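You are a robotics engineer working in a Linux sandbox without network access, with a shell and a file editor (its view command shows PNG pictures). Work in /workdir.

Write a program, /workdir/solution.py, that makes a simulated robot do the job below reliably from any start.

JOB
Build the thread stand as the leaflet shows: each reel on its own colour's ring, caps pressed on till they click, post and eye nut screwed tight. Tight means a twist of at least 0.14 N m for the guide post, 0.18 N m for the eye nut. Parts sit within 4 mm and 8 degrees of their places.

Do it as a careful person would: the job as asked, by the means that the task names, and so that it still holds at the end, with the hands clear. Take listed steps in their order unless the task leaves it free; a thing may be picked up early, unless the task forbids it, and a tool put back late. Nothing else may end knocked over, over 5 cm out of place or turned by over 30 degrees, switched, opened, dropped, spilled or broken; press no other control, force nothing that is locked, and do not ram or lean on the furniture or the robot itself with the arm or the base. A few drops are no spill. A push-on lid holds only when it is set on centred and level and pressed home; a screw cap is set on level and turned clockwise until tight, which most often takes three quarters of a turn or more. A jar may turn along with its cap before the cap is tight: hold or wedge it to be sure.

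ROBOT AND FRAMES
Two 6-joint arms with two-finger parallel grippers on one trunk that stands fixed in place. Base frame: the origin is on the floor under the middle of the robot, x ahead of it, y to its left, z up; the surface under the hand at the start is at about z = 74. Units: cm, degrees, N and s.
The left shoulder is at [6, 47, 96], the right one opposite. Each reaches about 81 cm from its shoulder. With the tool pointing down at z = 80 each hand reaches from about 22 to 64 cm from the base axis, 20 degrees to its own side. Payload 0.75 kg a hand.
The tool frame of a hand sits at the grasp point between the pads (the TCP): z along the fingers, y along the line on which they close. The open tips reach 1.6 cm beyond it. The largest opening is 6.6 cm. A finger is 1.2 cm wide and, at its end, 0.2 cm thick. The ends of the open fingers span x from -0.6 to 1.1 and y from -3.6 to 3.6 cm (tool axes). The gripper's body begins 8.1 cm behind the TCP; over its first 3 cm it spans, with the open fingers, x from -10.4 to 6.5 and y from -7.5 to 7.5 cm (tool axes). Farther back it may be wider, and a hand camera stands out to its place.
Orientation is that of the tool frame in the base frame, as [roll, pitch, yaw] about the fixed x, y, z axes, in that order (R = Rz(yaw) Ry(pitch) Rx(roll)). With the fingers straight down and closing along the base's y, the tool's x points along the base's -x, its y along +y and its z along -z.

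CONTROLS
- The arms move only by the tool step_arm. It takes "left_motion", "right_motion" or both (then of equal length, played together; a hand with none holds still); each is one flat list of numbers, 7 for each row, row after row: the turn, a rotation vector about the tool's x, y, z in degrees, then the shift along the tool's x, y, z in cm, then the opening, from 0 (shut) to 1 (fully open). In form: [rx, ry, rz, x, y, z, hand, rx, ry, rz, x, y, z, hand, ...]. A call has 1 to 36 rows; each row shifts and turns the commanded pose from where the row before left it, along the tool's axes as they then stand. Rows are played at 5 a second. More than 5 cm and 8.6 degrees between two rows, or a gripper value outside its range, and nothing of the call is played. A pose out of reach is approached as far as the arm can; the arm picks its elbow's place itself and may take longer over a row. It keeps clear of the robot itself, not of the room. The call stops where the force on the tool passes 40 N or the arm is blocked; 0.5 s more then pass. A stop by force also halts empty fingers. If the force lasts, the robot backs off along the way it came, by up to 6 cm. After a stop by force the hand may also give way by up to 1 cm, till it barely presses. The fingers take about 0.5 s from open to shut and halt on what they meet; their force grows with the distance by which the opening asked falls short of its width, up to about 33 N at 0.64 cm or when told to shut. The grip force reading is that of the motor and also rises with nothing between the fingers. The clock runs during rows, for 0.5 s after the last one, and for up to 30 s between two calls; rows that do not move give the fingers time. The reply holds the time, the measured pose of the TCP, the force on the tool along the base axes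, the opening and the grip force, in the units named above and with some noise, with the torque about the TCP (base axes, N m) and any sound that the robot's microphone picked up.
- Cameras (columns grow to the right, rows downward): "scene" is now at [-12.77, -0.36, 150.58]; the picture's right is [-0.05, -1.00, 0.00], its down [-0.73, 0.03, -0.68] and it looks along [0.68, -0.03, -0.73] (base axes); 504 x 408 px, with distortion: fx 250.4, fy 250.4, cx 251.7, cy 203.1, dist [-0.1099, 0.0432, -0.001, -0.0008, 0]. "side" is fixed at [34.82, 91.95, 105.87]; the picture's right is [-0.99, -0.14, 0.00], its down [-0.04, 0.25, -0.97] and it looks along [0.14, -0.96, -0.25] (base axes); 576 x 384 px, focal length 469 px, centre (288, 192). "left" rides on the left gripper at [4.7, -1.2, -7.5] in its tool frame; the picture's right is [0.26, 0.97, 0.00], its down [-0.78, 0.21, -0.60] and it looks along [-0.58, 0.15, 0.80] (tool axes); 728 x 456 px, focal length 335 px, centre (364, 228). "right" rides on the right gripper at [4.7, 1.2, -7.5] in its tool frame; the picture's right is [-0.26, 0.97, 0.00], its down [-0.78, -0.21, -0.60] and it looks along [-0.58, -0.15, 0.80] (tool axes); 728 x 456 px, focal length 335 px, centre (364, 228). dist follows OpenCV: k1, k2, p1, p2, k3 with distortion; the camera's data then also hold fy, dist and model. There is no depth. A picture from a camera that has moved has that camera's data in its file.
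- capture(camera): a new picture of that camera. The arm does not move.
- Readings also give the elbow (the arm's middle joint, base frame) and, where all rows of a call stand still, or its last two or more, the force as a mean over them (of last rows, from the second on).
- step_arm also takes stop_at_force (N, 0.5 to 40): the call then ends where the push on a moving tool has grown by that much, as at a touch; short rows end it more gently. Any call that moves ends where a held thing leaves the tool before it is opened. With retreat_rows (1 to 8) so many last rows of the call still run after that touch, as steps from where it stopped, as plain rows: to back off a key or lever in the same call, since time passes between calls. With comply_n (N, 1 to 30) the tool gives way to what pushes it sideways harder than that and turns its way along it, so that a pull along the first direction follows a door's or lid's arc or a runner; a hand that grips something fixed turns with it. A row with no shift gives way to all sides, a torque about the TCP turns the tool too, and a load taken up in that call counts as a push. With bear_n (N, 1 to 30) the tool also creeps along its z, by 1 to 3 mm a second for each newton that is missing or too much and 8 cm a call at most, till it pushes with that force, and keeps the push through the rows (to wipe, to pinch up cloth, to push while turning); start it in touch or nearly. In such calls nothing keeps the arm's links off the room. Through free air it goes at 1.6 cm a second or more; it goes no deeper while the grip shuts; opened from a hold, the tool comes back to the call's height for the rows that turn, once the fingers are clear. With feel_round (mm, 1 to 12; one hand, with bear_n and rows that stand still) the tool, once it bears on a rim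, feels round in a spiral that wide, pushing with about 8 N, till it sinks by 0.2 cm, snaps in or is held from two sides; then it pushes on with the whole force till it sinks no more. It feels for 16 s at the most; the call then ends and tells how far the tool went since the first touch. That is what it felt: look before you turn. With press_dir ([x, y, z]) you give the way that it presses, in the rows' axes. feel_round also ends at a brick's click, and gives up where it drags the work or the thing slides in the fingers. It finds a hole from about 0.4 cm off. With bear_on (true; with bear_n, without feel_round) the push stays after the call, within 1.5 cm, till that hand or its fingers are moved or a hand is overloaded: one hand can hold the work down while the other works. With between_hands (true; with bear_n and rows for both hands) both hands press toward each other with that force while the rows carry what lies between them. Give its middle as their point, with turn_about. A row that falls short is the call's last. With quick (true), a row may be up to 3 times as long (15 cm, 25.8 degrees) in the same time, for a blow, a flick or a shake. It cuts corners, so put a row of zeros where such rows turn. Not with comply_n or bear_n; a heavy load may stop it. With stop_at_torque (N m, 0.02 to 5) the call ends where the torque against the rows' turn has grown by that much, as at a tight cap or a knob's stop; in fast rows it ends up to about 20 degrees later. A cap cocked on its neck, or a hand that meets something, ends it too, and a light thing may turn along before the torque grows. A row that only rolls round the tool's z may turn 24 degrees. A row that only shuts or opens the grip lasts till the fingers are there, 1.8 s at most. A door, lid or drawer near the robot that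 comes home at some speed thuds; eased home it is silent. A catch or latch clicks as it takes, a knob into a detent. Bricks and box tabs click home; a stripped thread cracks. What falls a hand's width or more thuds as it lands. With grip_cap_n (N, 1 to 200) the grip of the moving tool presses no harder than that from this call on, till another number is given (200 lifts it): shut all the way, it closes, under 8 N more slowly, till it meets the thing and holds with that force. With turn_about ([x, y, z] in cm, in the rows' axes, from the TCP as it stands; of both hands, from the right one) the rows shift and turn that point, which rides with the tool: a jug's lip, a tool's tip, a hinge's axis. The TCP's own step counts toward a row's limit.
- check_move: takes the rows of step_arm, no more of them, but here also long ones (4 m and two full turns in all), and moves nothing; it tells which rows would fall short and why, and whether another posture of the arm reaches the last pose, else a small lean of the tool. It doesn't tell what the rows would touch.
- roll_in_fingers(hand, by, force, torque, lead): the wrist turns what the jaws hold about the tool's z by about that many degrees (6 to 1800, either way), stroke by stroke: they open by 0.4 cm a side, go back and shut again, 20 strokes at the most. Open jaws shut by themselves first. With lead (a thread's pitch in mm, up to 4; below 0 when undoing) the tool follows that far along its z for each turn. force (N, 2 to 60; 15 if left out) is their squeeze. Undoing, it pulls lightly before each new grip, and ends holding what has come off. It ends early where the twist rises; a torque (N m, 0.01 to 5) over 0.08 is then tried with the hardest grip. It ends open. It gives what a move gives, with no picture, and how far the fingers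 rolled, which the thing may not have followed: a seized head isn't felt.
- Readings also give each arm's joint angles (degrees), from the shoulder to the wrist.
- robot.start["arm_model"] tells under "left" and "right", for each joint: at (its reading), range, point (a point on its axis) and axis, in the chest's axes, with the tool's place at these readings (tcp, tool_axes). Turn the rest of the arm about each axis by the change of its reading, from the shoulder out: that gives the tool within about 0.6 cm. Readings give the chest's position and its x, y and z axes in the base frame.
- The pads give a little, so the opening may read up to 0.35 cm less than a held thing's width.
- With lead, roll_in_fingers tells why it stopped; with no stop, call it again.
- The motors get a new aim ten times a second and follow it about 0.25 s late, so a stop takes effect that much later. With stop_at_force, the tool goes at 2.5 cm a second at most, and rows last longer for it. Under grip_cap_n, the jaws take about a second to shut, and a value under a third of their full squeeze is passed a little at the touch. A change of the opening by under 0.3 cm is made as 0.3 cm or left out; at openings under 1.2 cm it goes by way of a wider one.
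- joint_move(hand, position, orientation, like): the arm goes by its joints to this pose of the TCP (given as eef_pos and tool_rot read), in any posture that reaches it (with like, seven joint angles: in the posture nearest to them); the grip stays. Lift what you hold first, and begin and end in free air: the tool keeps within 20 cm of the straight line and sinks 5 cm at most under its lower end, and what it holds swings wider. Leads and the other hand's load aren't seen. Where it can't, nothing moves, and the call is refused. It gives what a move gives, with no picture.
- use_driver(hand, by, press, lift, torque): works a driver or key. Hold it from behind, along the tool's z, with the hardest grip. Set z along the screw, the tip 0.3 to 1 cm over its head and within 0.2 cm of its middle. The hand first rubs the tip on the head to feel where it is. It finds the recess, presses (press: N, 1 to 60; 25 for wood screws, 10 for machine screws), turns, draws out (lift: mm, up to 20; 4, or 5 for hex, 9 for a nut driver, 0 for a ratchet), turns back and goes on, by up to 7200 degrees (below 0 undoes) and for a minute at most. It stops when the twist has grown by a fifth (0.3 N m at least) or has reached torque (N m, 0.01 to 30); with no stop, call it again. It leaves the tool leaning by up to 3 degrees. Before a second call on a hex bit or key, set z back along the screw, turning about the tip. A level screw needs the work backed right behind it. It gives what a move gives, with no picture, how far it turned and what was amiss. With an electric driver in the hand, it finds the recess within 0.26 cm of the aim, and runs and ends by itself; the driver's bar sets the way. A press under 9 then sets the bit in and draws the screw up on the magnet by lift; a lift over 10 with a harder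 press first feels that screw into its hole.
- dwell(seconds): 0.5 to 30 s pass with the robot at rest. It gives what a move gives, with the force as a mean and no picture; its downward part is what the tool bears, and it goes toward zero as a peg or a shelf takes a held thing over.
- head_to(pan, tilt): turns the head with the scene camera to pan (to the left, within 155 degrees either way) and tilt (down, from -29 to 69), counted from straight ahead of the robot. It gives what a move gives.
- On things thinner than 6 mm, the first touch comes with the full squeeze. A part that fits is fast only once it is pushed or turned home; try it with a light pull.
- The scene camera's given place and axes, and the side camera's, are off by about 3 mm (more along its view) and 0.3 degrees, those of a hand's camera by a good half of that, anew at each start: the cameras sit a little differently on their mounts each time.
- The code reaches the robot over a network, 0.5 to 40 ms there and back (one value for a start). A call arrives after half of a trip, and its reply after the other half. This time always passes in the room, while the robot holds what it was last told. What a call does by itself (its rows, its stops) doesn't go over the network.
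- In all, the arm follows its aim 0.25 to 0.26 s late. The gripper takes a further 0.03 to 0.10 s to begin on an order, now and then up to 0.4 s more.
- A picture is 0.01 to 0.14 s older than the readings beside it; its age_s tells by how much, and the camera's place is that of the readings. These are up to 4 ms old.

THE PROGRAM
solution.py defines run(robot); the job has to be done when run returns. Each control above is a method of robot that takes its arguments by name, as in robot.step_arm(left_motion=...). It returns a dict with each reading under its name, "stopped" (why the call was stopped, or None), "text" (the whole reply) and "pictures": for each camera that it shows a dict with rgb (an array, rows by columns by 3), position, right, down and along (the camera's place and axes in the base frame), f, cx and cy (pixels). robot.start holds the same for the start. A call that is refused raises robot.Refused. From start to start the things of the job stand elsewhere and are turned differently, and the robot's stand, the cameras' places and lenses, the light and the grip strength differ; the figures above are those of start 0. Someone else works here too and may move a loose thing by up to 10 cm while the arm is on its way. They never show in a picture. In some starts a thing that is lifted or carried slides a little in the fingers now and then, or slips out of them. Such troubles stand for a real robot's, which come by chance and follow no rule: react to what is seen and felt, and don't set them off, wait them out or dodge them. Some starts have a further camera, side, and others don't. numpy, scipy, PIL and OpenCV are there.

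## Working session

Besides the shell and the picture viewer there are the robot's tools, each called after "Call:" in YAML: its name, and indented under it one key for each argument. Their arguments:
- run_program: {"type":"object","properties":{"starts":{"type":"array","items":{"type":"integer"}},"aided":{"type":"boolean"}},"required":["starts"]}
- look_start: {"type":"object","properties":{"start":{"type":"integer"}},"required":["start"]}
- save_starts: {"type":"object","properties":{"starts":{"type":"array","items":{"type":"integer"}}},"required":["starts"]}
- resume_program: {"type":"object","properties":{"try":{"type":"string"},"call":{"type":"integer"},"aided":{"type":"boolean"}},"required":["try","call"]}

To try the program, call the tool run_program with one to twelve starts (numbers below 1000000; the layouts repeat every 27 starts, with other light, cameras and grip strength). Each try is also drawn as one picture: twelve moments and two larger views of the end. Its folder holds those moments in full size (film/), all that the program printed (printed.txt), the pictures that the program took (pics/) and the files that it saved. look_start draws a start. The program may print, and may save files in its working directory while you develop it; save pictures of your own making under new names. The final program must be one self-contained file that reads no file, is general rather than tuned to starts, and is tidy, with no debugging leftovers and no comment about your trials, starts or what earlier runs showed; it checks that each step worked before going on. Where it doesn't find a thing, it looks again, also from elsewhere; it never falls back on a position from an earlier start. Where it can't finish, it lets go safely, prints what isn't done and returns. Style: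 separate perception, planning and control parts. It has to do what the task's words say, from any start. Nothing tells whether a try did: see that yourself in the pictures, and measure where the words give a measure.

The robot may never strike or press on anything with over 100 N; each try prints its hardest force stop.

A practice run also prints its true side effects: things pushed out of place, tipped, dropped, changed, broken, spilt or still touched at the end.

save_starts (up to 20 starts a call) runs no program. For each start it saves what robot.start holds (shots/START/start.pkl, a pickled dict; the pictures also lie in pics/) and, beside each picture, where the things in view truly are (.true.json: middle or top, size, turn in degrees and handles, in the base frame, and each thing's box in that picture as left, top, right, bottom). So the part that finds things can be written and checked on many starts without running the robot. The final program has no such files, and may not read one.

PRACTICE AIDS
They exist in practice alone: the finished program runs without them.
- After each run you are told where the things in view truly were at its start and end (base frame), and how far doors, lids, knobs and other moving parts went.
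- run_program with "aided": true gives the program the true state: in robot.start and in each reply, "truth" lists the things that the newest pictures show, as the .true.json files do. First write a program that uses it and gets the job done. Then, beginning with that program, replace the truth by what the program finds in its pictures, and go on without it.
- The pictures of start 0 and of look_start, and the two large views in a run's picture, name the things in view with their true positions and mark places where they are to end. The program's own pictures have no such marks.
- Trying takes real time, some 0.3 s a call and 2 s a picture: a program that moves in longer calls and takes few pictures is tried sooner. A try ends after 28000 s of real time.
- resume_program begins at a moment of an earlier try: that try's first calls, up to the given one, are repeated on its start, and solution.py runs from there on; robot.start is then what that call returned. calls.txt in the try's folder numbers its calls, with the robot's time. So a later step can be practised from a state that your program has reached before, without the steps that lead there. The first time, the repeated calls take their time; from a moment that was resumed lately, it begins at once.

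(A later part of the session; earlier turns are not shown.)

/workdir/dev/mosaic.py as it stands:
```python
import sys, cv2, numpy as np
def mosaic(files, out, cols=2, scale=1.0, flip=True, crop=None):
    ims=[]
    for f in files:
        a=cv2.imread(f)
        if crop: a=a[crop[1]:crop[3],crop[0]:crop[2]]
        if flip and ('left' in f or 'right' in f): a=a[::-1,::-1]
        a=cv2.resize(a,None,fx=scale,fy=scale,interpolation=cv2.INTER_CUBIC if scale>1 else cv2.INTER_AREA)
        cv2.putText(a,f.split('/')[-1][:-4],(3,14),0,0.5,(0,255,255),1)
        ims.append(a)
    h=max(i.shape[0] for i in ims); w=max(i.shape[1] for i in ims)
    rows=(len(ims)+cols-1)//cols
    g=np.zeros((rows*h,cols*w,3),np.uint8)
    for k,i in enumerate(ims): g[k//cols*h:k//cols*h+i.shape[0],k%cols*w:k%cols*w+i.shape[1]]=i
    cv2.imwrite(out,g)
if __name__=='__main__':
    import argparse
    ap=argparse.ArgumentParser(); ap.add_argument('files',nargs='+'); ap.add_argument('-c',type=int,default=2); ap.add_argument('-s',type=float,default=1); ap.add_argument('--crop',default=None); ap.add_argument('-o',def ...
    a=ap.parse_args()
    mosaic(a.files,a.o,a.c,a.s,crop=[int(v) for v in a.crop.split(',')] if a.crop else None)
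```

View /workdir/view/m.png

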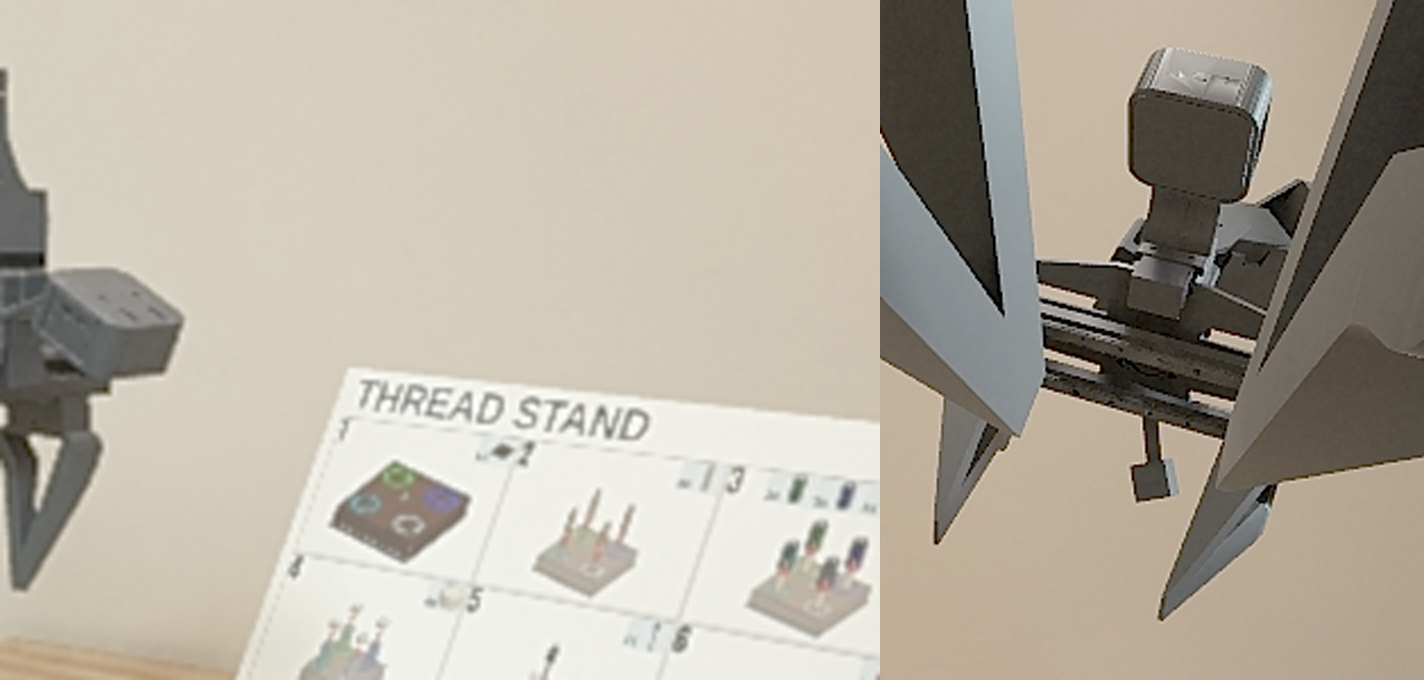

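```bash
mkdir -p /workdir/src; cd /workdir/src; cat > a_head.py <<'E'
"""Builds the thread stand with a two-armed robot.

Units are cm, radians (degrees where named so) and newtons.  The file has five
parts: kinematics, shapes, perception, planning and control; the job is at the end.
"""
import itertools
import math

import cv2
import numpy as np
from scipy.optimize import least_squares
from scipy.spatial import ConvexHull
from scipy.spatial.transform import Rotation

UP = np.array([0.0, 0.0, 1.0])
SIDES = ("left", "right")
E
cat > b_kin.py <<'E'


# =============================================================================
# Kinematics
# =============================================================================

def unit(v):
    return v / np.linalg.norm(v, axis=-1, keepdims=True)


def exp_rot(w):
    return cv2.Rodrigues(np.asarray(w, float))[0]


def log_rot(R):
    return Rotation.from_matrix(R).as_rotvec()


def rot_y(a):
    c, s = math.cos(a), math.sin(a)
    return np.array([[c, 0, s], [0, 1, 0], [-s, 0, c]])


def rot_z(a):
    c, s = math.cos(a), math.sin(a)
    return np.array([[c, -s, 0], [s, c, 0], [0, 0, 1]])


def wrap(a):
    return (a + np.pi) % (2 * np.pi) - np.pi


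def angle_between(a, b):
    return math.acos(np.clip(unit(a) @ unit(b), -1, 1))


def across(axis):
    """Two unit vectors at right angles to the axis and to each other."""
    u = unit(np.cross(axis, UP if abs(axis[2]) < 0.9 else [1.0, 0, 0]))
    return u, np.cross(axis, u)


def tool_rot(heading, lean):
    """Fingers down, then leaning so that they point toward the heading."""
    return rot_z(heading) @ rot_y(np.pi - lean)


class Chain:
    """One arm.  Joint vectors hold what the motors read; `error` holds how the
    real arm differs: 6 joint zeros, the shoulder's shift (3) and tilt (2), and the
    hand camera's shift (3) and turn (3) on its mount."""

    ELBOW_BEND = math.atan2(6, 30)
    LOW = np.radians([-170, -100, 24, -168, 14, -168])
    HIGH = np.radians([170, 68, 165, 168, 122, 168])

    def __init__(self, start, side):
        model = start["arm_model"][side]
        point = np.array(model["point"])
        self.shoulder = point[1] + start["chest position"]
        self.upper = np.linalg.norm(point[3] - point[1])
        self.fore = np.linalg.norm(point[5] - point[3])
        self.hand = np.linalg.norm(model["tcp"] - point[5])
        self.error = np.zeros(17)
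        p, R = self.reading(start, side)
        eye = start["pictures"][side]
        self.eye_at = R.T @ (eye["position"] - p)
        self.eye_rot = R.T @ picture_axes(eye)

    @staticmethod
    def reading(reply, side):
        R = Rotation.from_euler("xyz", reply[side + "_tool_rot"], degrees=True).as_matrix()
        return np.array(reply[side + "_eef_pos"]), R

    def joints_at(self, q):
        """Elbow, wrist, TCP and tool axes of the ideal arm."""
        A = rot_z(q[0])
        elbow = self.shoulder + self.upper * (A @ rot_y(q[1] + self.ELBOW_BEND))[:, 2]
        A = A @ rot_y(q[1] + q[2])
        wrist = elbow + self.fore * A[:, 2]
        R = A @ rot_z(q[3]) @ rot_y(q[4]) @ rot_z(q[5])
        return elbow, wrist, wrist + self.hand * R[:, 2], R

    def ideal_pose(self, q):
        return self.joints_at(q)[2:]

    def ideal_joints(self, p, R):
        """Inverse kinematics of the ideal arm; None beyond its reach."""
        w = p - self.hand * R[:, 2] - self.shoulder
        c = (w @ w - self.upper ** 2 - self.fore ** 2) / (2 * self.upper * self.fore)
        if abs(c) > 1.002:
            return None
        bend = math.acos(min(1.0, max(-1.0, c)))
        q1 = math.atan2(w[1], w[0])
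        q2 = (math.atan2(math.hypot(w[0], w[1]), w[2]) - self.ELBOW_BEND
              - math.atan2(self.fore * math.sin(bend), self.upper + self.fore * math.cos(bend)))
        q3 = bend + self.ELBOW_BEND
        M = (rot_z(q1) @ rot_y(q2 + q3)).T @ R
        return np.array([q1, q2, q3, math.atan2(M[1, 2], M[0, 2]),
                         math.acos(min(1.0, max(-1.0, M[2, 2]))), math.atan2(M[2, 1], -M[2, 0])])

    def pose(self, q, error=None):
        """Where the tool truly is at these readings."""
        e = self.error if error is None else error
        p, R = self.ideal_pose(q + e[:6])
        tilt = exp_rot([e[9], e[10], 0])
        return self.shoulder + e[6:9] + tilt @ (p - self.shoulder), tilt @ R

    def eye(self, q, error=None):
        """Where the hand camera truly is at these readings."""
        e = self.error if error is None else error
        p, R = self.pose(q, e)
        return p + R @ (self.eye_at + e[11:14]), R @ exp_rot(e[14:17]) @ self.eye_rot

    def solve(self, p, R, limits=True):
        """The readings that truly put the tool there; None if there are none."""
        e = self.error
        tilt = exp_rot([-e[9], -e[10], 0])
        q = self.ideal_joints(self.shoulder + tilt @ (p - self.shoulder - e[6:9]), tilt @ R)
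        if q is None:
            return None
        q -= e[:6]
        if limits and (np.any(q < self.LOW) or np.any(q > self.HIGH)):
            return None
        return q

    def jacobian(self, q, point):
        """Shift of a point that rides with the tool, and the tool's turn, per joint."""
        q = q + self.error[:6]
        elbow, wrist, _, R = self.joints_at(q)
        A = rot_z(q[0])
        B = A @ rot_y(q[1] + q[2]) @ rot_z(q[3])
        axes = np.array([UP, A[:, 1], A[:, 1], B[:, 2], B[:, 1], R[:, 2]])
        pivots = np.array([self.shoulder, self.shoulder, elbow, wrist, wrist, wrist]) + self.error[6:9]
        return np.vstack([np.cross(axes, point - pivots).T, axes.T])


def picture_axes(picture):
    u, _, vt = np.linalg.svd(np.array([picture["right"], picture["down"], picture["along"]]).T)
    return u @ vt
E
cd /workdir/dev; cat > lib.py <<'E'
import glob, sys, pickle, time, os
for _f in sorted(glob.glob('/workdir/src/[a-z]_*.py')): exec(compile(open(_f).read(),_f,'exec'))
np.set_printoptions(precision=2,suppress=True,linewidth=200)
rad=np.radians; deg=np.degrees
E
cat > cal4.py <<'E'
from lib import *
import ringfit as rf
B=np.array([47.5,2.5,78.1]); D=pickle.load(open('/tmp/cal.pkl','rb')); out={}
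for s in(0,27,54,81):
  st=pickle.load(open(f'/workdir/runs/004_start{s}/log.pkl','rb'))[0][2]
  for h in SIDES:
    C=Chain(st,h); V=D[s,h]
    Q=[]
    for d in V:
        R=picture_axes(d['cam'])@C.eye_rot.T; Q.append(C.ideal_joints(d['cam']['position']-R@C.eye_at,R))
    sig=np.r_[[rad(3)]*6,.5,.5,.5,rad(.3),rad(.3),[.13]*3,[rad(.15)]*3]
    def res(v,split=False):
        o=[]
        for q,d in zip(Q,V):
            c,Rc=C.eye(q,v*sig); e=Rc.T@(B-c)-d['R'].T@(B-d['c'])*4.21/4.5
            o.append(np.r_[e*[1,1,.5]/.03,deg(log_rot(Rc.T@d['R']))/.1])
        o=np.array(o)
        return o if split else np.r_[o.ravel(),v]
    v=least_squares(res,np.zeros(17),loss='soft_l1').x; e=v*sig; out[s,h]=e
    print(s,h,deg(e[:6]),e[6:9],deg(e[9:11]),e[11:14],deg(e[14:]),np.sqrt((res(v,True)**2).mean(0))*[.3,.3,.6,.1,.1,.1], round(C.upper,2),round(C.fore,2),round(C.hand,2))
pickle.dump(out,open('/workdir/dev/cal0.pkl','wb'))
# friction
for h in SIDES:
  X=[];Y=[]
  for s in(0,27,54,81):
    L=pickle.load(open(f'/workdir/runs/004_start{s}/log.pkl','rb')); C=Chain(L[0][2],h); prev=None
    for nm,k,r,tag in L[1:]:
        if nm=='step_arm' and tag[0]==h:
            qc=C.ideal_joints(tag[1],tag[2]); qm=C.ideal_joints(*C.reading(r,h))
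            if prev is not None:
                qb=C.ideal_joints(tag[1]+0.1*(prev[1]-tag[1]),tag[2]@exp_rot(0.1*log_rot(tag[2].T@prev[2])))
                el,w,p,R=C.joints_at(qm); lever=-C.jacobian(qm,p-12*R[:,2])[2]
                X.append((np.tanh(deg(qc-qb)/0.3),lever)); Y.append(deg(qc-qm))
            prev=tag
  X=np.array(X);Y=np.array(Y)
  for j in range(6):
    A=np.c_[np.ones(len(Y)),X[:,0,j],X[:,1,j]]; w=np.linalg.lstsq(A,Y[:,j],rcond=None)[0]; print(h,j+1,w.round(3).tolist(),'mean',Y[:,j].mean().round(2),'res',(Y[:,j]-A@w).std().round(2),'raw',Y[:,j].std().round(2))
E
python3 cal4.py
```

```text
0 left [ 0.    0.01 -0.01  0.11 -3.01 -0.17] [-0.99 -0.03 -0.28] [0.07 0.13] [ 0.13  0.13 -0.15] [-0.08  0.03 -0.01] [0.55 0.56 0.47 0.1  0.13 0.18] 30.59 30.0 19.98
0 right [ 1.13  0.28 -0.72 -3.73  0.2  -0.06] [-0.19  0.25 -0.75] [0.12 0.34] [-0.06 -0.33 -0.29] [ 0.08 -0.    0.01] [1.   0.36 0.63 0.12 0.21 0.19] 30.59 30.0 19.97
27 left [-0.08 -0.1   0.1   0.14 -2.98 -0.33] [-0.91  0.05 -0.15] [0.16 0.17] [-0.03 -0.09  0.05] [0.01 0.05 0.01] [0.26 0.17 0.27 0.05 0.03 0.04] 30.59 30.0 19.98
27 right [ 1.14  0.13 -0.36 -3.61 -0.16 -0.01] [-0.2   0.21 -0.34] [0.05 0.26] [-0.29 -0.03 -0.06] [ 0.09 -0.04 -0.  ] [0.27 0.21 0.2  0.05 0.06 0.05] 30.59 29.99 19.96
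54 left [-0.07 -0.14 -0.02  0.12 -2.91 -0.62] [-0.92  0.11 -0.32] [0.15 0.11] [-0.05 -0.08 -0.06] [0.02 0.06 0.01] [0.25 0.26 0.21 0.03 0.04 0.04] 30.59 30.0 19.97
54 right [ 1.09 -0.07 -0.3  -3.69 -0.12 -0.14] [-0.23  0.29 -0.36] [-0.14  0.35] [-0.1   0.03  0.02] [ 0.05  0.1  -0.01] [0.2  0.13 0.2  0.03 0.04 0.04] 30.59 30.0 19.98
81 left [-0.09 -0.25  0.13  0.11 -3.   -0.5 ] [-0.95  0.14 -0.14] [0.33 0.18] [ 0.15 -0.03 -0.17] [ 0.19 -0.07 -0.  ] [0.32 0.29 0.29 0.06 0.06 0.07] 30.59 30.0 19.97
81 right [ 1.17  0.13 -0.5  -3.64 -0.04  0.11] [-0.25  0.17 -0.4 ] [0.03 0.31] [ 0.12  0.03 -0.43] [-0.18  0.   -0.  ] [0.47 0.22 0.26 0.05 0.09 0.06] 30.58 30.0 19.97
left 1 [-0.098, 0.216, 0.0] mean -0.12 res 0.2 raw 0.29
left 2 [1.029, 0.684, -0.032] mean -0.41 res 0.33 raw 0.65
left 3 [3.407, 0.413, -0.11] mean 0.04 res 0.63 raw 0.76
left 4 [0.289, 0.276, 0.095] mean 0.29 res 0.3 raw 0.37
left 5 [-0.148, 0.097, 0.067] mean -0.06 res 0.41 raw 0.43
left 6 [-0.13, 0.433, 0.0] mean -0.22 res 0.31 raw 0.52
right 1 [-0.01, 0.19, 0.0] mean 0.03 res 0.23 raw 0.29
right 2 [0.944, 0.682, -0.027] mean -0.03 res 0.37 raw 0.67
right 3 [-0.893, 0.686, 0.024] mean -0.27 res 0.43 raw 0.79
right 4 [-0.111, 0.422, 0.303] mean -0.24 res 0.39 raw 0.49
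right 5 [-0.034, 0.276, -0.028] mean 0.0 res 0.32 raw 0.4
right 6 [0.063, 0.42, -0.0] mean 0.08 res 0.44 raw 0.61
```

```bash
cd /workdir/src; cat > m_hand.py <<'E'


# =============================================================================
# Control
# =============================================================================

class Hand:
    """Moves one arm so that the real tool, not the read one, gets where it is sent."""

    FRICTION = np.radians([0.2, 0.6, 0.55, 0.3, 0.15, 0.4])   # how far a moving joint trails its aim
    STIFFNESS = np.array([43, 265, 227, 10.4, 37, 10.4])       # N m per radian
    MAX_OPENING = 6.6

    def __init__(self, robot, side):
        self.robot, self.side = robot, side
        self.chain = Chain(robot.start, side)
        self.reply = robot.start
        self.q = self.chain.ideal_joints(*Chain.reading(robot.start, side))
        self.goal = self.q.copy()       # where the joints should be
        self.aim = self.q.copy()        # what the motors are told
        self.sag = np.zeros(6)          # aim minus reading, friction apart
        self.way = np.zeros(6)          # the way each joint moved last
        self.opening = self.width

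    @property
    def width(self):
        return self.reply[self.side + "_grip_width"]

    @property
    def force(self):
        return np.array(self.reply.get(self.side + "_mean force", self.reply[self.side + "_ft_force"]))

    def pose(self):
        return self.chain.pose(self.q)

    def take(self, reply, rebase=False):
        """Take in a reply's readings; after a stop the aim starts anew from them."""
        self.reply = reply
        q = self.chain.ideal_joints(*Chain.reading(reply, self.side))
        self.q = self.q if q is None else q
        if rebase or reply["stopped"] or "out of reach" in reply["text"]:
            self.goal, self.aim, self.way = self.q.copy(), self.q.copy(), np.zeros(6)
            return False
        return True

    def play(self, aims, rest=0, **options):
        """One row for each aim, more where a row would be too long.  True if all ran."""
        opening = min(1.0, max(0.0, self.opening / self.MAX_OPENING))
        rows, after = [], []
        p0, R0 = self.chain.ideal_pose(self.aim)
        for aim in aims:
            p1, R1 = self.chain.ideal_pose(aim)
            turn = log_rot(R0.T @ R1)
            n = int(max(np.linalg.norm(p1 - p0) / 4.8, np.degrees(np.linalg.norm(turn)) / 8.4)) + 1
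            for k in range(n):
                shift = (R0 @ exp_rot(turn * k / n)).T @ (p1 - p0) / n
                rows.append([*np.degrees(turn / n), *shift, opening])
                after.append(aim)
            p0, R0 = p1, R1
        rows += [[0, 0, 0, 0, 0, 0, opening]] * rest
        after += [after[-1] if after else self.aim] * rest
        for k in range(0, len(rows), 36):
            motion = [float(v) for row in rows[k:k + 36] for v in row]
            reply = self.robot.step_arm(**{self.side + "_motion": motion}, **options)
            self.aim = after[k:k + 36][-1].copy()
            if not self.take(reply):
                return False
        return True

    def follow(self, path, rest=1, free=True, **options):
        """Go through these joint vectors, leading each joint by its friction."""
        aims, moved = [], np.zeros(6)
        for q in path:
            step = q - self.goal
            moved = np.where(step * moved >= 0, moved + step, step)
            self.way = np.clip(self.way + step / np.radians(0.05), -1, 1)
            self.goal = q.copy()
            aims.append(q + self.sag + self.FRICTION * self.way)
        done = self.play(aims, rest, **options)
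        if done and free:
            sure = np.abs(moved) > np.radians(1.0)
            self.sag += np.clip(self.goal - self.q, -0.02, 0.02) * np.where(sure, 0.7, 0.0)
        return done

    def line(self, p, R=None, step=2.5, **options):
        """Straight line of the TCP, `step` cm a row."""
        p0, R0 = self.chain.pose(self.goal)
        turn = log_rot(R0.T @ (R0 if R is None else R))
        n = int(max(np.linalg.norm(p - p0) / step, np.degrees(np.linalg.norm(turn)) / 7)) + 1
        path = [self.chain.solve(p0 + (p - p0) * t, R0 @ exp_rot(turn * t), limits=False)
                for t in np.arange(1, n + 1) / n]
        if any(q is None for q in path):
            return False
        return self.follow(path, **options)

    def trim(self, p, R, point=None, tolerance=0.06, height=0.15, tries=6):
        """Bring a point of the tool (tool axes) to where it is at the pose p, R.
        The big joints stick and slip, so the last millimetres are left to the small ones."""
        point = np.zeros(3) if point is None else point
        weight = np.array([1, 1, tolerance / height, 1.5, 1.5, 1.0])
        for _ in range(tries):
            now, Rn = self.pose()
            at = now + Rn @ point
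            miss = np.r_[p + R @ point - at, log_rot(R @ Rn.T)]
            if np.hypot(*miss[:2]) < tolerance and abs(miss[2]) < height and np.linalg.norm(miss[3:]) < 0.03:
                return True
            J = self.chain.jacobian(self.q, at) * weight[:, None]
            for used in ([0, 3, 4, 5], [0, 1, 3, 4, 5], [0, 2, 3, 4, 5], [0, 1, 2, 3, 4, 5]):
                step = np.zeros(6)
                step[used] = np.linalg.solve(J[:, used].T @ J[:, used] + np.eye(len(used)), J[:, used].T @ (miss * weight))
                left = miss - J @ step / weight
                if np.hypot(*left[:2]) < tolerance / 2 and abs(left[2]) < 0.8 * height and np.linalg.norm(left[3:]) < 0.025:
                    break
            way = np.clip(step / np.radians(0.05), -1, 1)
            self.goal, self.way = self.q + step, way
            before = self.q
            if not self.play([self.goal + self.sag + self.FRICTION * way], 1):
                return False
            self.sag += np.clip(step - (self.q - before), -0.01, 0.01) * 0.6 * np.abs(way)
        return False

    def grip(self, opening, **options):
        self.opening = opening
        self.play([], 4, **options)
        return self.width
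E
cd /workdir/dev; cat > exp.py <<'E'
exec(open('/workdir/dev/lib.py').read())
class Log:
    def __init__(s,robot):
        s.r=robot; s.start=robot.start; s.Refused=robot.Refused; s.log=[]; s.last=robot.start
    def __getattr__(s,n):
        def f(**k):
            r=getattr(s.r,n)(**k); s.log.append((n,k,{a:b for a,b in r.items() if a!='pictures'}))
            if n!='capture':
                s.last=r
                x=[l for l in r['text'].split('\n') if not l.startswith(('left_','right_','chest','head','time','left joints','right joints'))]
                if x or r['stopped']: print('   #%d'%len(s.log),n,r['stopped'],x)
            return r
        return f
def setup(robot,s=54):
    cal=pickle.load(open('/workdir/dev/cal0.pkl','rb')); r=Log(robot)
    st0=pickle.load(open(f'/workdir/runs/004_start{s}/log.pkl','rb'))[0][2]
    now=r.start; r.start=st0
    H={h:Hand(r,h) for h in SIDES}
    for h in SIDES: H[h].chain.error=cal[s,h].copy(); H[h].chain.error[8]+=0.3; H[h].take(now,rebase=True); H[h].opening=H[h].width
    return r,H['left'],H['right']
def T(az,lean): return tool_rot(rad(az),rad(lean))
def V(*a): return np.array(a,float)
def truth(r,name,cam='scene'):
    t=r.capture(camera=cam); t=t.get('truth') or r.dwell(seconds=0.5)['truth']
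    return [(x['name'],x['centre'],x['yaw'],x['tilt']) for x in t if name in x['name']]
E
cat > /workdir/solution.py <<'E'
exec(open('/workdir/dev/exp.py').read())
def run(robot):
    r,L,Rh=setup(robot)
    Rh.line(V(30,-45,100),T(0,0),4)
    rng=np.random.default_rng(0); o=[]
    for i in range(14):
        p=V(rng.uniform(36,46),rng.uniform(0,20),rng.uniform(88,92)); R=T(rng.uniform(-60,-20),rng.uniform(15,45)); pt=R.T@V(0,0,-3)
        def err(dz=0):
            a,b=L.pose(); return (a+b@pt-(p+R@pt-dz*UP))*10
        L.line(p+3*UP,R,4,rest=0); L.line(p,R,1.0); e0=err(); n=len(r.log); ok=L.trim(p,R,pt); n=len(r.log)-n; e1=err(); ang=deg(np.linalg.norm(log_rot(L.pose()[1]@R.T)))
        es=[]
        for k in range(3):
            a,b=L.chain.pose(L.goal); L.line(a-0.4*UP,b,0.15,rest=0); es.append(err(0.4*(k+1)))
        print(e0.round(1),ok,n,e1.round(1),round(ang,1),'desc',*[e.round(1) for e in es])
E
```

```text
(no output)
```

Call:
run_program:
  starts: [54]
  aided: true

```text
start 54: the program ran to its end; ended at 144 s after 128 calls; force stops 0; side effects: none; picture: runs/006_start54/film.png
truly, at the start (base frame, cm): thread stand base middle [47.5, 2.5, 77.2], turned -90.0 degrees; spindle middle [51.5, 31.5, 79.4], turned -90.0 degrees; teal silk reel middle [40.9, -11.1, 76.5], turned -2.0 degrees; spindle middle [51.5, 26.5, 79.4], turned -90.0 degrees; silver silk reel middle [55.5, 31.4, 76.5], turned -2.0 degrees; spindle middle [51.5, 21.5, 79.4], turned -90.0 degrees; blue silk reel middle [38.4, 36.9, 76.5], turned 69.0 degrees; spindle middle [51.5, 16.5, 79.4], turned -90.0 degrees; green silk reel middle [31.0, -12.7, 76.5], turned -3.0 degrees; tension disc middle [55.4, -21.7, 75.5], turned -169.0 degrees; reel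 cap middle [46.6, 24.1, 75.7], turned 33.0 degrees; reel cap middle [38.1, 41.8, 74.6], turned -128.0 degrees; reel cap middle [57.9, -26.7, 75.7], turned 164.0 degrees; reel cap middle [46.2, -25.9, 75.7], turned 78.0 degrees; guide post middle [51.5, -11.5, 82.7], turned -90.0 degrees; eye nut middle [51.9, -31.7, 76.4], turned -133.0 degrees
truly, at the end (base frame, cm): thread stand base middle [47.5, 2.5, 77.2], turned -90.0 degrees; spindle middle [51.5, 31.5, 79.4], turned -90.0 degrees; teal silk reel middle [40.9, -11.1, 76.5], turned -2.0 degrees; spindle middle [51.5, 26.5, 79.4], turned -90.0 degrees; silver silk reel middle [55.5, 31.4, 76.5], turned -2.0 degrees; spindle middle [51.5, 21.5, 79.4], turned -90.0 degrees; blue silk reel middle [38.4, 36.9, 76.5], turned 69.0 degrees; spindle middle [51.5, 16.5, 79.4], turned -90.0 degrees; green silk reel middle [31.0, -12.7, 76.5], turned -3.0 degrees; tension disc middle [55.4, -21.7, 75.5], turned -169.0 degrees; reel cap middle [46.6, 24.1, 75.7], turned 33.0 degrees; reel cap middle [38.1, 41.8, 74.6], turned -128.0 degrees; reel cap middle [57.9, -26.7, 75.7], turned 164.0 degrees; reel cap middle [46.2, -25.9, 75.7], turned 78.0 degrees; guide post middle [51.5, -11.5, 82.7], turned -90.0 degrees; eye nut middle [51.9, -31.7, 76.4], turned -133.0 degrees
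[ 0.5  1.3 -1.7] True 5 [ 0.1 -0.4 -0.8] 0.7 desc [ 0.5  0.9 -2.7] [ 0.8  1.3 -2.6] [ 0.9  1.8 -2. ]
[1.7 2.6 0.2] False 6 [0.8 0.4 0.7] 0.7 desc [ 0.3 -0.2 -2.1] [-0.3 -0.2 -2.5] [-0.1  1.4 -2.2]
[ 1.2 -0.  -1.5] True 3 [-0.1 -0.5 -0.5] 0.8 desc [ 1.1 -1.9  0.2] [ 1.3 -1.5  0.3] [ 1.1 -0.6  0.9]
[-1.3 -0.8  2.3] False 6 [0.4 0.6 0.2] 0.2 desc [ 0.7 -0.9  1. ] [ 0.7 -0.7  2.5] [-0.2 -0.2  0.9]
[-2.  -1.  -0.1] False 6 [ 0.6  0.6 -0.1] 0.5 desc [-0.7 -0.7 -3.7] [-0.8 -1.2 -2.3] [-1.  -1.3 -3.5]
[-2.5  0.9 -0.7] True 4 [-0.2  0.1 -0.1] 1.0 desc [-2.1  1.8 -0.6] [-2.7  2.2 -1.3] [-3.5  3.  -0.9]
[1.2 3.5 0.7] True 3 [-0.5 -0.1  1.5] 0.4 desc [ 1.  -0.7  1.5] [ 1.2 -1.2  1.2] [ 1.4 -1.3  1.2]
[ 0.8  0.2 -0.3] True 1 [-0.1  0.4 -0.8] 0.4 desc [-0.7 -0.1 -2.7] [-0.7 -0.4 -1.6] [-1.1 -1.  -1.2]
[-0.7 -0.4 -0.9] True 2 [ 0.5 -0.1 -0.6] 0.8 desc [-0.1 -0.3 -0.3] [ 0.   0.6 -0.8] [-0.   0.5 -1.4]
[-2.4  0.9  1. ] True 3 [-0.6  0.1 -0.4] 0.7 desc [ 1.4 -0.2  0.5] [1.6 0.1 0.2] [1.7 0.6 0.2]
[-0.3 -1.3  0.8] False 6 [0.  0.9 0.7] 1.1 desc [-0.2 -1.8  0.9] [-2.2 -3.4  1.1] [-2.  -2.6  0.1]
[-0.9  0.5 -0. ] False 6 [1.5 0.9 0.5] 0.9 desc [0.1 0.6 0.5] [ 0.9 -0.4  1.3] [ 0.6  0.1 -0. ]
[0.4 0.1 0.7] True 0 [0.4 0.1 0.7] 0.2 desc [-0.3  0.9 -0.9] [-0.3  0.5  0.4] [-0.3 -0.   0.1]
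[-0.9  0.4 -0.3] False 6 [-1.7 -2.8  0.7] 0.5 desc [-0.9 -1.7 -0.3] [-0.5 -1.7 -0.4] [-1.4 -0.5 -1.8]
```

```bash
cd /workdir
cat >> dev/exp.py <<'E'
G=V(0.45,0,1.1)
def at(h,pt,R,step=3.0,trim=False,off=G,**k):
    ok=h.line(pt-R@off,R,step,**k)
    if trim: h.trim(pt-R@off,R,off,tolerance=0.1,height=0.12,tries=4)
    return ok
def gp(h,off=G):
    p,R=h.pose(); return p+R@off
def which(robot):
    for s in(0,27,54,81):
        if np.allclose(pickle.load(open(f'/workdir/runs/004_start{s}/log.pkl','rb'))[0][2]['left_eef_pos'],robot.start['left_eef_pos'],atol=0.05): return s
def pick(h,pt,R,w,up=4):
    h.opening=w; at(h,pt+up*UP,R); at(h,pt,R,1.0,trim=True); print('pick at',gp(h)-pt,'width',h.grip(0),h.reply[h.side+'_gripper_force'])
def put(h,pt,R,w,up=3):
    at(h,pt+up*UP,R); at(h,pt+0.3*UP,R,1.0,trim=True); at(h,pt-0.1*UP,R,0.2,free=False); print('put at',gp(h)-pt,h.force); h.grip(w); at(h,pt+4*UP,R,1.0)
def drag(h,pts,R):
    pick(h,pts[0],R,2.5)
    for p in pts[1:]: at(h,p,R,0.6,free=False); print('drag',gp(h)-p,h.force,h.width)
    h.grip(2.5); at(h,gp(h)+6*UP,R,1.5)
E
cat > solution.py <<'E'
exec(open('/workdir/dev/exp.py').read())
def run(robot):
    s=which(robot); r,L,Rh=setup(robot,s)
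    Rh.line(V(30,-45,100),T(0,0),4); L.line(V(35,20,100),T(0,0),4)
    if s==54:
        drag(L,[V(47.5,2.5,78.95),V(39,2.5,78.95),V(39,4,78.95)],T(-45,25))
        L.line(V(40,20,95),T(-25,25)); b=truth(r,'base'); print(b); B=V(*b[0][1]); yw=rad(b[0][2]+90)
        Rh.opening=6.6; Rh.line(V(32,-18,92),T(55,35))
        for i,(y,sg,e) in enumerate([(16.5,(1,-1),(0,0)),(21.5,(-1,-1),(0.15,0.15)),(26.5,(1,1),(-0.3,0)),(31.5,(-1,1),(0,0.4))]):
            R=T(-25,25); at(L,V(51.5,y,90),R); pick(L,V(51.5,y,80.0),R,3.2,up=5); z0=gp(L)[2]
            at(L,gp(L)+1*UP,R,0.3,free=False); print('pull',L.force,gp(L)); at(L,V(51.5,y,91),R,1.0)
            H=B+rot_z(yw)@V(4.21*sg[0]+e[0],4.21*sg[1]+e[1],0); H[2]=78.4+(z0-75.2)
            R=T(-45,25); at(L,V(H[0],H[1],91),R)
            at(L,H+0.5*UP,R,1.0,trim=True); r.capture(camera='left'); r.capture(camera='right')
            for d in(0,0.5,1,1.5,2,3,4):
                at(L,H-d*UP,R,0.25,free=False); print(' d',d,gp(L)-H,L.force)
            r.capture(camera='left'); r.capture(camera='right')
            at(L,gp(L),R,0.5,free=False); L.grip(3.2); at(L,V(H[0],H[1],91),R,1.5); print(truth(r,'spindle'))
    if s==27:
        R=T(0,10); at(Rh,V(46.2,-25.9,85),R)
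        R=T(20,48); pick(Rh,V(46.2,-25.9,75.8),R,4); at(Rh,V(46.2,-25.9,82),R); r.capture(camera='right')
        R=T(20,-36); at(Rh,V(38,-26,82),R); put(Rh,V(38,-26,76.35),R,4); at(Rh,V(38,-26,84),T(20,10)); r.capture(camera='right'); print(truth(r,'cap')); r.dwell(seconds=5); print(truth(r,'cap'))
        R=T(90,48); at(Rh,V(40.9,-11.1,84),R); pick(Rh,V(40.9,-11.1-1.0,76.4),R,4.5); at(Rh,V(40.9,-12,86),R); r.capture(camera='right')
        R=T(20,-38); at(Rh,V(36,-20,86),R); put(Rh,V(36,-20,79.0),R,4.5); at(Rh,V(36,-20,88),T(20,10)); r.capture(camera='right'); print(truth(r,'reel'))
    if s==81:
        R=T(90,0); at(Rh,V(40.9,-11.1,86),R); pick(Rh,V(40.9,-11.1,76.2),R,4.5); at(Rh,V(40.9,-12,84),R); put(Rh,V(38,-24,76.2),R,4.5)
        Rh.line(V(30,-45,100),T(0,0),4)
        drag(L,[V(47.5,2.5,78.95),V(41.5,2.5,78.95),V(41.5,-7,78.95)],T(-45,25)); L.line(V(40,20,95),T(-25,25)); b=truth(r,'base'); print(b); B=V(*b[0][1])
        L.opening=6.6; L.line(V(36,10,90),T(-60,40))
        R=T(38,0); at(Rh,V(45,-18,96),R); pick(Rh,V(51.5,-11.5,87.2),T(38,5),4.5,up=4.5); z0=gp(Rh)[2]; R=T(38,5)
        at(Rh,V(51.5,-11.5,92.5),R,1.0); H=V(B[0],B[1],79.4+z0-75.1); at(Rh,H+1*UP,R,1.5); at(Rh,H+0.4*UP,R,1,trim=True); r.capture(camera='left'); r.capture(camera='right')
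        for d in(0,0.4,0.8,1.2): at(Rh,H-d*UP,R,0.25,free=False); print(' d',d,gp(Rh)-H,Rh.force)
        r.capture(camera='left'); r.capture(camera='right'); print(truth(r,'post'))
        at(Rh,gp(Rh),R,0.5,free=False); Rh.grip(4.5); print(truth(r,'post'),len(r.log))
        R=T(38,0); at(Rh,gp(Rh),R,1,trim=True,off=V(0,0,1.1))
        for i in range(4):
            Rh.take(r.roll_in_fingers(hand='right',by=360,force=25,torque=0.2,lead=1.0),True); print(Rh.reply['time'],gp(Rh),Rh.width,truth(r,'post'),truth(r,'base'))
        r.capture(camera='left')
E
```

```text
(no output)
```

Call:
run_program:
  starts: [54,27,81]
  aided: true

```text
start 54: the program ran to its end; ended at 172 s after 124 calls; force stops 0; side effects: none; picture: runs/007_start54/film.png
truly, at the start (base frame, cm): thread stand base middle [47.5, 2.5, 77.2], turned -90.0 degrees; spindle middle [51.5, 31.5, 79.4], turned -90.0 degrees; teal silk reel middle [40.9, -11.1, 76.5], turned -2.0 degrees; spindle middle [51.5, 26.5, 79.4], turned -90.0 degrees; silver silk reel middle [55.5, 31.4, 76.5], turned -2.0 degrees; spindle middle [51.5, 21.5, 79.4], turned -90.0 degrees; blue silk reel middle [38.4, 36.9, 76.5], turned 69.0 degrees; spindle middle [51.5, 16.5, 79.4], turned -90.0 degrees; green silk reel middle [31.0, -12.7, 76.5], turned -3.0 degrees; tension disc middle [55.4, -21.7, 75.5], turned -169.0 degrees; reel cap middle [46.6, 24.1, 75.7], turned 33.0 degrees; reel cap middle [38.1, 41.8, 74.6], turned -128.0 degrees; reel cap middle [57.9, -26.7, 75.7], turned 164.0 degrees; reel cap middle [46.2, -25.9, 75.7], turned 78.0 degrees; guide post middle [51.5, -11.5, 82.7], turned -90.0 degrees; eye nut middle [51.9, -31.7, 76.4], turned -133.0 degrees
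truly, at the end (base frame, cm): thread stand base middle [39.2, 4.2, 77.2], turned -89.0 degrees; spindle middle [35.0, 8.3, 81.0], turned -120.0 degrees; teal silk reel middle [40.9, -11.1, 76.5], turned 179.0 degrees; spindle middle [56.4, 7.0, 75.8], turned -170.0 degrees; silver silk reel middle [55.5, 31.4, 76.5], turned 179.0 degrees; spindle middle [35.3, -6.6, 75.8], turned -68.0 degrees; blue silk reel middle [38.4, 36.9, 76.5], turned 75.0 degrees; spindle middle [42.7, -7.5, 75.8], turned -94.0 degrees; green silk reel middle [31.0, -12.7, 76.5], turned 180.0 degrees; tension disc middle [55.4, -21.7, 75.5], turned -169.0 degrees; reel cap middle [46.6, 24.1, 75.7], turned 33.0 degrees; reel cap middle [38.1, 41.8, 74.6], turned -128.0 degrees; reel cap middle [57.9, -26.7, 75.7], turned 164.0 degrees; reel cap middle [46.2, -25.9, 75.7], turned 78.0 degrees; guide post middle [51.5, -11.5, 82.7], turned -90.0 degrees; eye nut middle [51.8, -31.5, 76.4], turned 136.0 degrees
dth 0.72 33.1
drag [ 1.18  1.17 -0.01] [10.5 -5.8 -4.9] 0.72
drag [0.3  0.26 0.02] [  9.  -10.4  -4.9] 0.72
[('thread stand base', [39.2, 4.2, 77.2], -89.0, 0)]
pick at [0.13 0.1  0.08] width 1.29 33.2
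pull [-1.5  0.3 -5.5] [51.71 16.45 80.82]
 d 0 [ 0.1  -0.24  0.24] [ 1.2 -1.3  1.8]
 d 0.5 [ 0.24 -0.32 -0.15] [ 2.3 -3.2  5.5]
 d 1 [ 0.3  -0.35 -0.15] [-4.1  5.1  7.6]
 d 1.5 [ 0.49 -0.53 -0.17] [-3.4  4.6 10. ]
 d 2 [ 0.66 -0.72 -0.2 ] [-1.8  2.  13.7]
 d 3 [ 1.05 -1.03 -0.33] [ 1. -3. 16.]
 d 4 [ 1.33 -1.28 -0.46] [ 0.4 -1.3 18.7]
   #39 step_arm None ['heard: thud']
[('spindle', [51.5, 31.5, 79.4], -90.0, 0), ('spindle', [51.5, 26.5, 79.4], -90.0, 0), ('spindle', [51.5, 21.5, 79.4], -90.0, 0), ('spindle', [42.7, -7.5, 75.8], -94.0, 90)]
pick at [-0.02 -0.28  0.13] width 1.29 32.5
pull [-2.3  0.  -5.9] [51.72 21.48 80.84]
 d 0 [ 0.37 -0.23  0.31] [-3.9  6.1  0.7]
 d 0.5 [ 0.38 -0.16 -0.11] [-0.7  2.9  4.7]
 d 1 [ 0.39 -0.19 -0.11] [-2.1  5.1  9.1]
 d 1.5 [ 0.55 -0.47 -0.14] [-2.5  6.2 12. ]
 d 2 [ 0.74 -0.65 -0.19] [-1.3  2.9 13.4]
 d 3 [ 1.04 -0.97 -0.3 ] [ 0.1  3.6 17.4]
 d 4 [ 1.36 -1.35 -0.53] [ 0.6  2.2 20.5]
   #69 step_arm None ['heard: thud']
[('spindle', [51.5, 31.5, 79.4], -90.0, 0), ('spindle', [51.5, 26.5, 79.4], -90.0, 0), ('spindle', [35.3, -6.6, 75.8], -68.0, 90), ('spindle', [42.7, -7.5, 75.8], -94.0, 90)]
pick at [-0.06  0.06 -0.04] width 1.29 33.3
pull [-0.3  0.  -5. ] [51.52 26.64 80.63]
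 d 0 [-0.02 -0.14  0.23] [ 0.1 -1.9  2.5]
 d 0.5 [ 0.07 -0.2  -0.13] [-1.3  0.2  5.1]
 d 1 [ 0.24 -0.39 -0.13] [-3.1  2.7  9.3]
 d 1.5 [ 0.38 -0.65 -0.2 ] [-3.5  1.8 12. ]
 d 2 [ 0.55 -0.79 -0.22] [-2.   1.8 13.9]
 d 3 [ 0.94 -1.2  -0.38] [-2.2  2.7 17.9]
 d 4 [ 1.32 -1.52 -0.6 ] [-0.6  0.9 20.2]
   #93 step_arm None ['heard: thud']
[('spindle', [51.5, 31.5, 79.4], -90.0, 0), ('spindle', [56.4, 7.0, 75.8], -170.0, 90), ('spindle', [35.3, -6.6, 75.8], -68.0, 90), ('spindle', [42.7, -7.5, 75.8], -94.0, 90)]
pick at [ 0.04 -0.1  -0.06] width 1.28 33.2
pull [-0.5 -1.3 -4.8] [51.7  31.59 80.85]
 d 0 [-0.01 -0.03  0.03] [ 1.9 -1.5  2.3]
 d 0.5 [ 0.07 -0.16 -0.13] [-1.5  1.4  6.9]
 d 1 [ 0.17 -0.3  -0.2 ] [0.3 0.5 9. ]
 d 1.5 [ 0.38 -0.56 -0.25] [ 0.8  1.8 12.7]
 d 2 [ 0.62 -0.83 -0.46] [ 4.1 -2.8 10.8]
 d 3 [ 0.36 -0.54 -1.7 ] [-2.4  3.4 15. ]
 d 4 [ 0.56 -0.8  -1.92] [-2.2  4.  20.8]
[('spindle', [35.0, 8.3, 81.0], -120.0, 0), ('spindle', [56.4, 7.0, 75.8], -170.0, 90), ('spindle', [35.3, -6.6, 75.8], -68.0, 90), ('spindle', [42.7, -7.5, 75.8], -94.0, 90)]

start 27: the program ran to its end; ended at 69 s after 49 calls; force stops 0; side effects: none; picture: runs/007_start27/film.png
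truly, at the start (base frame, cm): thread stand base middle [47.5, 2.5, 77.2], turned -90.0 degrees; spindle middle [51.5, 31.5, 79.4], turned -90.0 degrees; teal silk reel middle [40.9, -11.1, 76.5], turned -2.0 degrees; spindle middle [51.5, 26.5, 79.4], turned -90.0 degrees; silver silk reel middle [55.5, 31.4, 76.5], turned -2.0 degrees; spindle middle [51.5, 21.5, 79.4], turned -90.0 degrees; blue silk reel middle [38.4, 36.9, 76.5], turned 69.0 degrees; spindle middle [51.5, 16.5, 79.4], turned -90.0 degrees; green silk reel middle [31.0, -12.7, 76.5], turned -3.0 degrees; tension disc middle [55.4, -21.7, 75.5], turned -169.0 degrees; reel cap middle [46.6, 24.1, 75.7], turned 33.0 degrees; reel cap middle [38.1, 41.8, 74.6], turned -128.0 degrees; reel cap middle [57.9, -26.7, 75.7], turned 164.0 degrees; reel cap middle [46.2, -25.9, 75.7], turned 78.0 degrees; guide post middle [51.5, -11.5, 82.7], turned -90.0 degrees; eye nut middle [51.9, -31.7, 76.4], turned -133.0 degrees
truly, at the end (base frame, cm): thread stand base middle [47.5, 2.5, 77.2], turned -90.0 degrees; spindle middle [51.5, 31.5, 79.4], turned -90.0 degrees; teal silk reel middle [36.0, -20.3, 78.0], turned 23.0 degrees; spindle middle [51.5, 26.5, 79.4], turned -90.0 degrees; silver silk reel middle [55.5, 31.4, 76.5], turned -2.0 degrees; spindle middle [51.5, 21.5, 79.4], turned -90.0 degrees; blue silk reel middle [38.4, 36.9, 76.5], turned 69.0 degrees; spindle middle [51.5, 16.5, 79.4], turned -90.0 degrees; green silk reel middle [31.0, -12.7, 76.5], turned -3.0 degrees; tension disc middle [55.4, -21.7, 75.5], turned -169.0 degrees; reel cap middle [46.6, 24.1, 75.7], turned 33.0 degrees; reel cap middle [38.1, 41.8, 74.6], turned -128.0 degrees; reel cap middle [57.9, -26.7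, 75.7], turned 164.0 degrees; reel cap middle [37.9, -26.0, 76.3], turned 109.0 degrees; guide post middle [53.1, -9.6, 82.6], turned -87.0 degrees; eye nut middle [52.1, -31.8, 76.4], turned -44.0 degrees
pick at [-0.05  0.18  0.07] width 2.44 29.1
   #13 step_arm None ["right hand out of reach, approached as far as the arm can: row 3 (row 3: the arm can't take that pose from this posture; short by 1.0 cm and 7.0 degrees)"]
   #14 step_arm None ["right hand out of reach, approached as far as the arm can: row 1 (row 1: the arm can't take that pose from this posture; short by 0.7 cm and 6.0 degrees)"]
put at [ 0.13  0.03 -0.11] [1.2 0.9 1.2]
[('reel cap', [46.6, 24.1, 75.7], 33.0, 0), ('reel cap', [38.1, 41.8, 74.6], -128.0, 0), ('reel cap', [57.9, -26.7, 75.7], 164.0, 0), ('reel cap', [37.9, -26.0, 76.3], 109.0, 88)]
[('reel cap', [46.6, 24.1, 75.7], 33.0, 0), ('reel cap', [38.1, 41.8, 74.6], -128.0, 0), ('reel cap', [57.9, -26.7, 75.7], 164.0, 0), ('reel cap', [37.9, -26.0, 76.3], 109.0, 88)]
pick at [-0.01 -0.02  0.06] width 2.76 29.4
put at [-0.01 -0.09 -0.05] [-7.6 -6.2  3.9]
[('teal silk reel', [36.0, -20.3, 78.0], 23.0, 180), ('silver silk reel', [55.5, 31.4, 76.5], -2.0, 90), ('blue silk reel', [38.4, 36.9, 76.5], 69.0, 90), ('green silk reel', [31.0, -12.7, 76.5], -3.0, 90), ('reel cap', [46.6, 24.1, 75.7], 33.0, 0), ('reel cap', [38.1, 41.8, 74.6], -128.0, 0), ('reel cap', [57.9, -26.7, 75.7], 164.0, 0), ('reel cap', [37.9, -26.0, 76.3], 109.0, 88)]

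start 81: the program ran to its end; ended at 90 s after 72 calls; force stops 0; side effects: none; picture: runs/007_start81/film.png
truly, at the start (base frame, cm): thread stand base middle [47.5, 2.5, 77.2], turned -90.0 degrees; spindle middle [51.5, 31.5, 79.4], turned -90.0 degrees; teal silk reel middle [40.9, -11.1, 76.5], turned -2.0 degrees; spindle middle [51.5, 26.5, 79.4], turned -90.0 degrees; silver silk reel middle [55.5, 31.4, 76.5], turned -2.0 degrees; spindle middle [51.5, 21.5, 79.4], turned -90.0 degrees; blue silk reel middle [38.4, 36.9, 76.5], turned 69.0 degrees; spindle middle [51.5, 16.5, 79.4], turned -90.0 degrees; green silk reel middle [31.0, -12.7, 76.5], turned -3.0 degrees; tension disc middle [55.4, -21.7, 75.5], turned -169.0 degrees; reel cap middle [46.6, 24.1, 75.7], turned 33.0 degrees; reel cap middle [38.1, 41.8, 74.6], turned -128.0 degrees; reel cap middle [57.9, -26.7, 75.7], turned 164.0 degrees; reel cap middle [46.2, -25.9, 75.7], turned 78.0 degrees; guide post middle [51.5, -11.5, 82.7], turned -90.0 degrees; eye nut middle [51.9, -31.7, 76.4], turned -133.0 degrees
truly, at the end (base frame, cm): thread stand base middle [43.6, -4.9, 77.2], turned -88.0 degrees; spindle middle [51.9, 30.2, 79.4], turned -90.0 degrees; teal silk reel middle [38.5, -25.3, 76.5], turned -111.0 degrees; spindle middle [51.9, 25.2, 79.4], turned -90.0 degrees; silver silk reel middle [55.9, 30.1, 76.5], turned -111.0 degrees; spindle middle [51.9, 20.2, 79.4], turned -90.0 degrees; blue silk reel middle [38.8, 35.6, 76.5], turned 74.0 degrees; spindle middle [51.9, 15.2, 79.4], turned -90.0 degrees; green silk reel middle [31.5, -14.0, 76.5], turned -113.0 degrees; tension disc middle [55.9, -23.0, 75.5], turned -168.0 degrees;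 reel cap middle [47.0, 22.8, 75.7], turned 33.0 degrees; reel cap middle [38.1, 41.8, 74.6], turned -128.0 degrees; reel cap middle [58.4, -28.0, 75.7], turned 164.0 degrees; reel cap middle [46.7, -27.2, 75.7], turned 79.0 degrees; guide post middle [47.8, -6.2, 79.5], turned 119.0 degrees; eye nut middle [52.6, -33.1, 76.4], turned -44.0 degrees
pick at [ 0.01 -0.05 -0.  ] width 2.79 33.1
put at [-0.01 -0.08 -0.08] [-4.7 -4.3  3.1]
pick at [ 0.01 -0.08  0.  ] width 0.72 32.9
drag [1.79 1.22 0.02] [11.4 -7.5 -2.2] 0.72
drag [ 2.26  1.99 -0.02] [-10.3  23.6   8.9] 0.72
[('thread stand base', [43.6, -5.0, 77.2], -88.0, 0)]
pick at [0.42 0.11 1.78] width 0.51 32.7
 d 0 [-0.02 -0.09 -0.23] [ 9.9 11.4 -1.1]
 d 0.4 [-0.01 -0.05 -0.39] [10.2 11.1  0.6]
 d 0.8 [-0.01 -0.1  -0.97] [ 9.4 10.5 -1. ]
 d 1.2 [ 0.02 -0.06 -1.22] [10.1 10.7  0. ]
[('guide post', [41.4, -6.9, 86.2], -90.0, 23)]
[('guide post', [47.9, -6.4, 79.5], 122.0, 88)] 56
   #60 roll_in_fingers the jaws are shut, and hold nothing ['fingers rolled: 0.0', 'strokes: 0', 'stopped: the jaws are shut, and hold nothing']
84.2 [43.27 -5.43 92.07] 0.0 [('guide post', [47.8, -6.2, 79.5], 119.0, 88)] [('thread stand base', [43.6, -4.9, 77.2], -88.0, 0)]
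   #63 roll_in_fingers the jaws are shut, and hold nothing ['fingers rolled: 0.0', 'strokes: 0', 'stopped: the jaws are shut, and hold nothing']
86.2 [43.28 -5.41 92.07] 0.0 [('guide post', [47.8, -6.2, 79.5], 119.0, 88)] [('thread stand base', [43.6, -4.9, 77.2], -88.0, 0)]
   #66 roll_in_fingers the jaws are shut, and hold nothing ['fingers rolled: 0.0', 'strokes: 0', 'stopped: the jaws are shut, and hold nothing']
88.3 [43.29 -5.4  92.07] 0.0 [('guide post', [47.8, -6.2, 79.5], 119.0, 88)] [('thread stand base', [43.6, -4.9, 77.2], -88.0, 0)]
   #69 roll_in_fingers the jaws are shut, and hold nothing ['fingers rolled: 0.0', 'strokes: 0', 'stopped: the jaws are shut, and hold nothing']
90.4 [43.29 -5.38 92.07] 0.0 [('guide post', [47.8, -6.2, 79.5], 119.0, 88)] [('thread stand base', [43.6, -4.9, 77.2], -88.0, 0)]
```

```bash
cd /workdir/runs; a=(007_start54/pics/*_left.png); b=(007_start54/pics/*_right.png); c=(007_start27/pics/*_right.png); d=(007_start81/pics/*_left.png); python3 /workdir/dev/mosaic.py ${a[1]} ${b[1]} ${a[8]} ${b[8]} ${c[3]} ${d[1]} -o /workdir/view/m.png; head -3 007_start54/printed.txt
```

```text
pick at [-0.02 -0.05  0.  ] width 0.72 33.1
drag [ 1.18  1.17 -0.01] [10.5 -5.8 -4.9] 0.72
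drag [0.3  0.26 0.02] [  9.  -10.4  -4.9] 0.72
```

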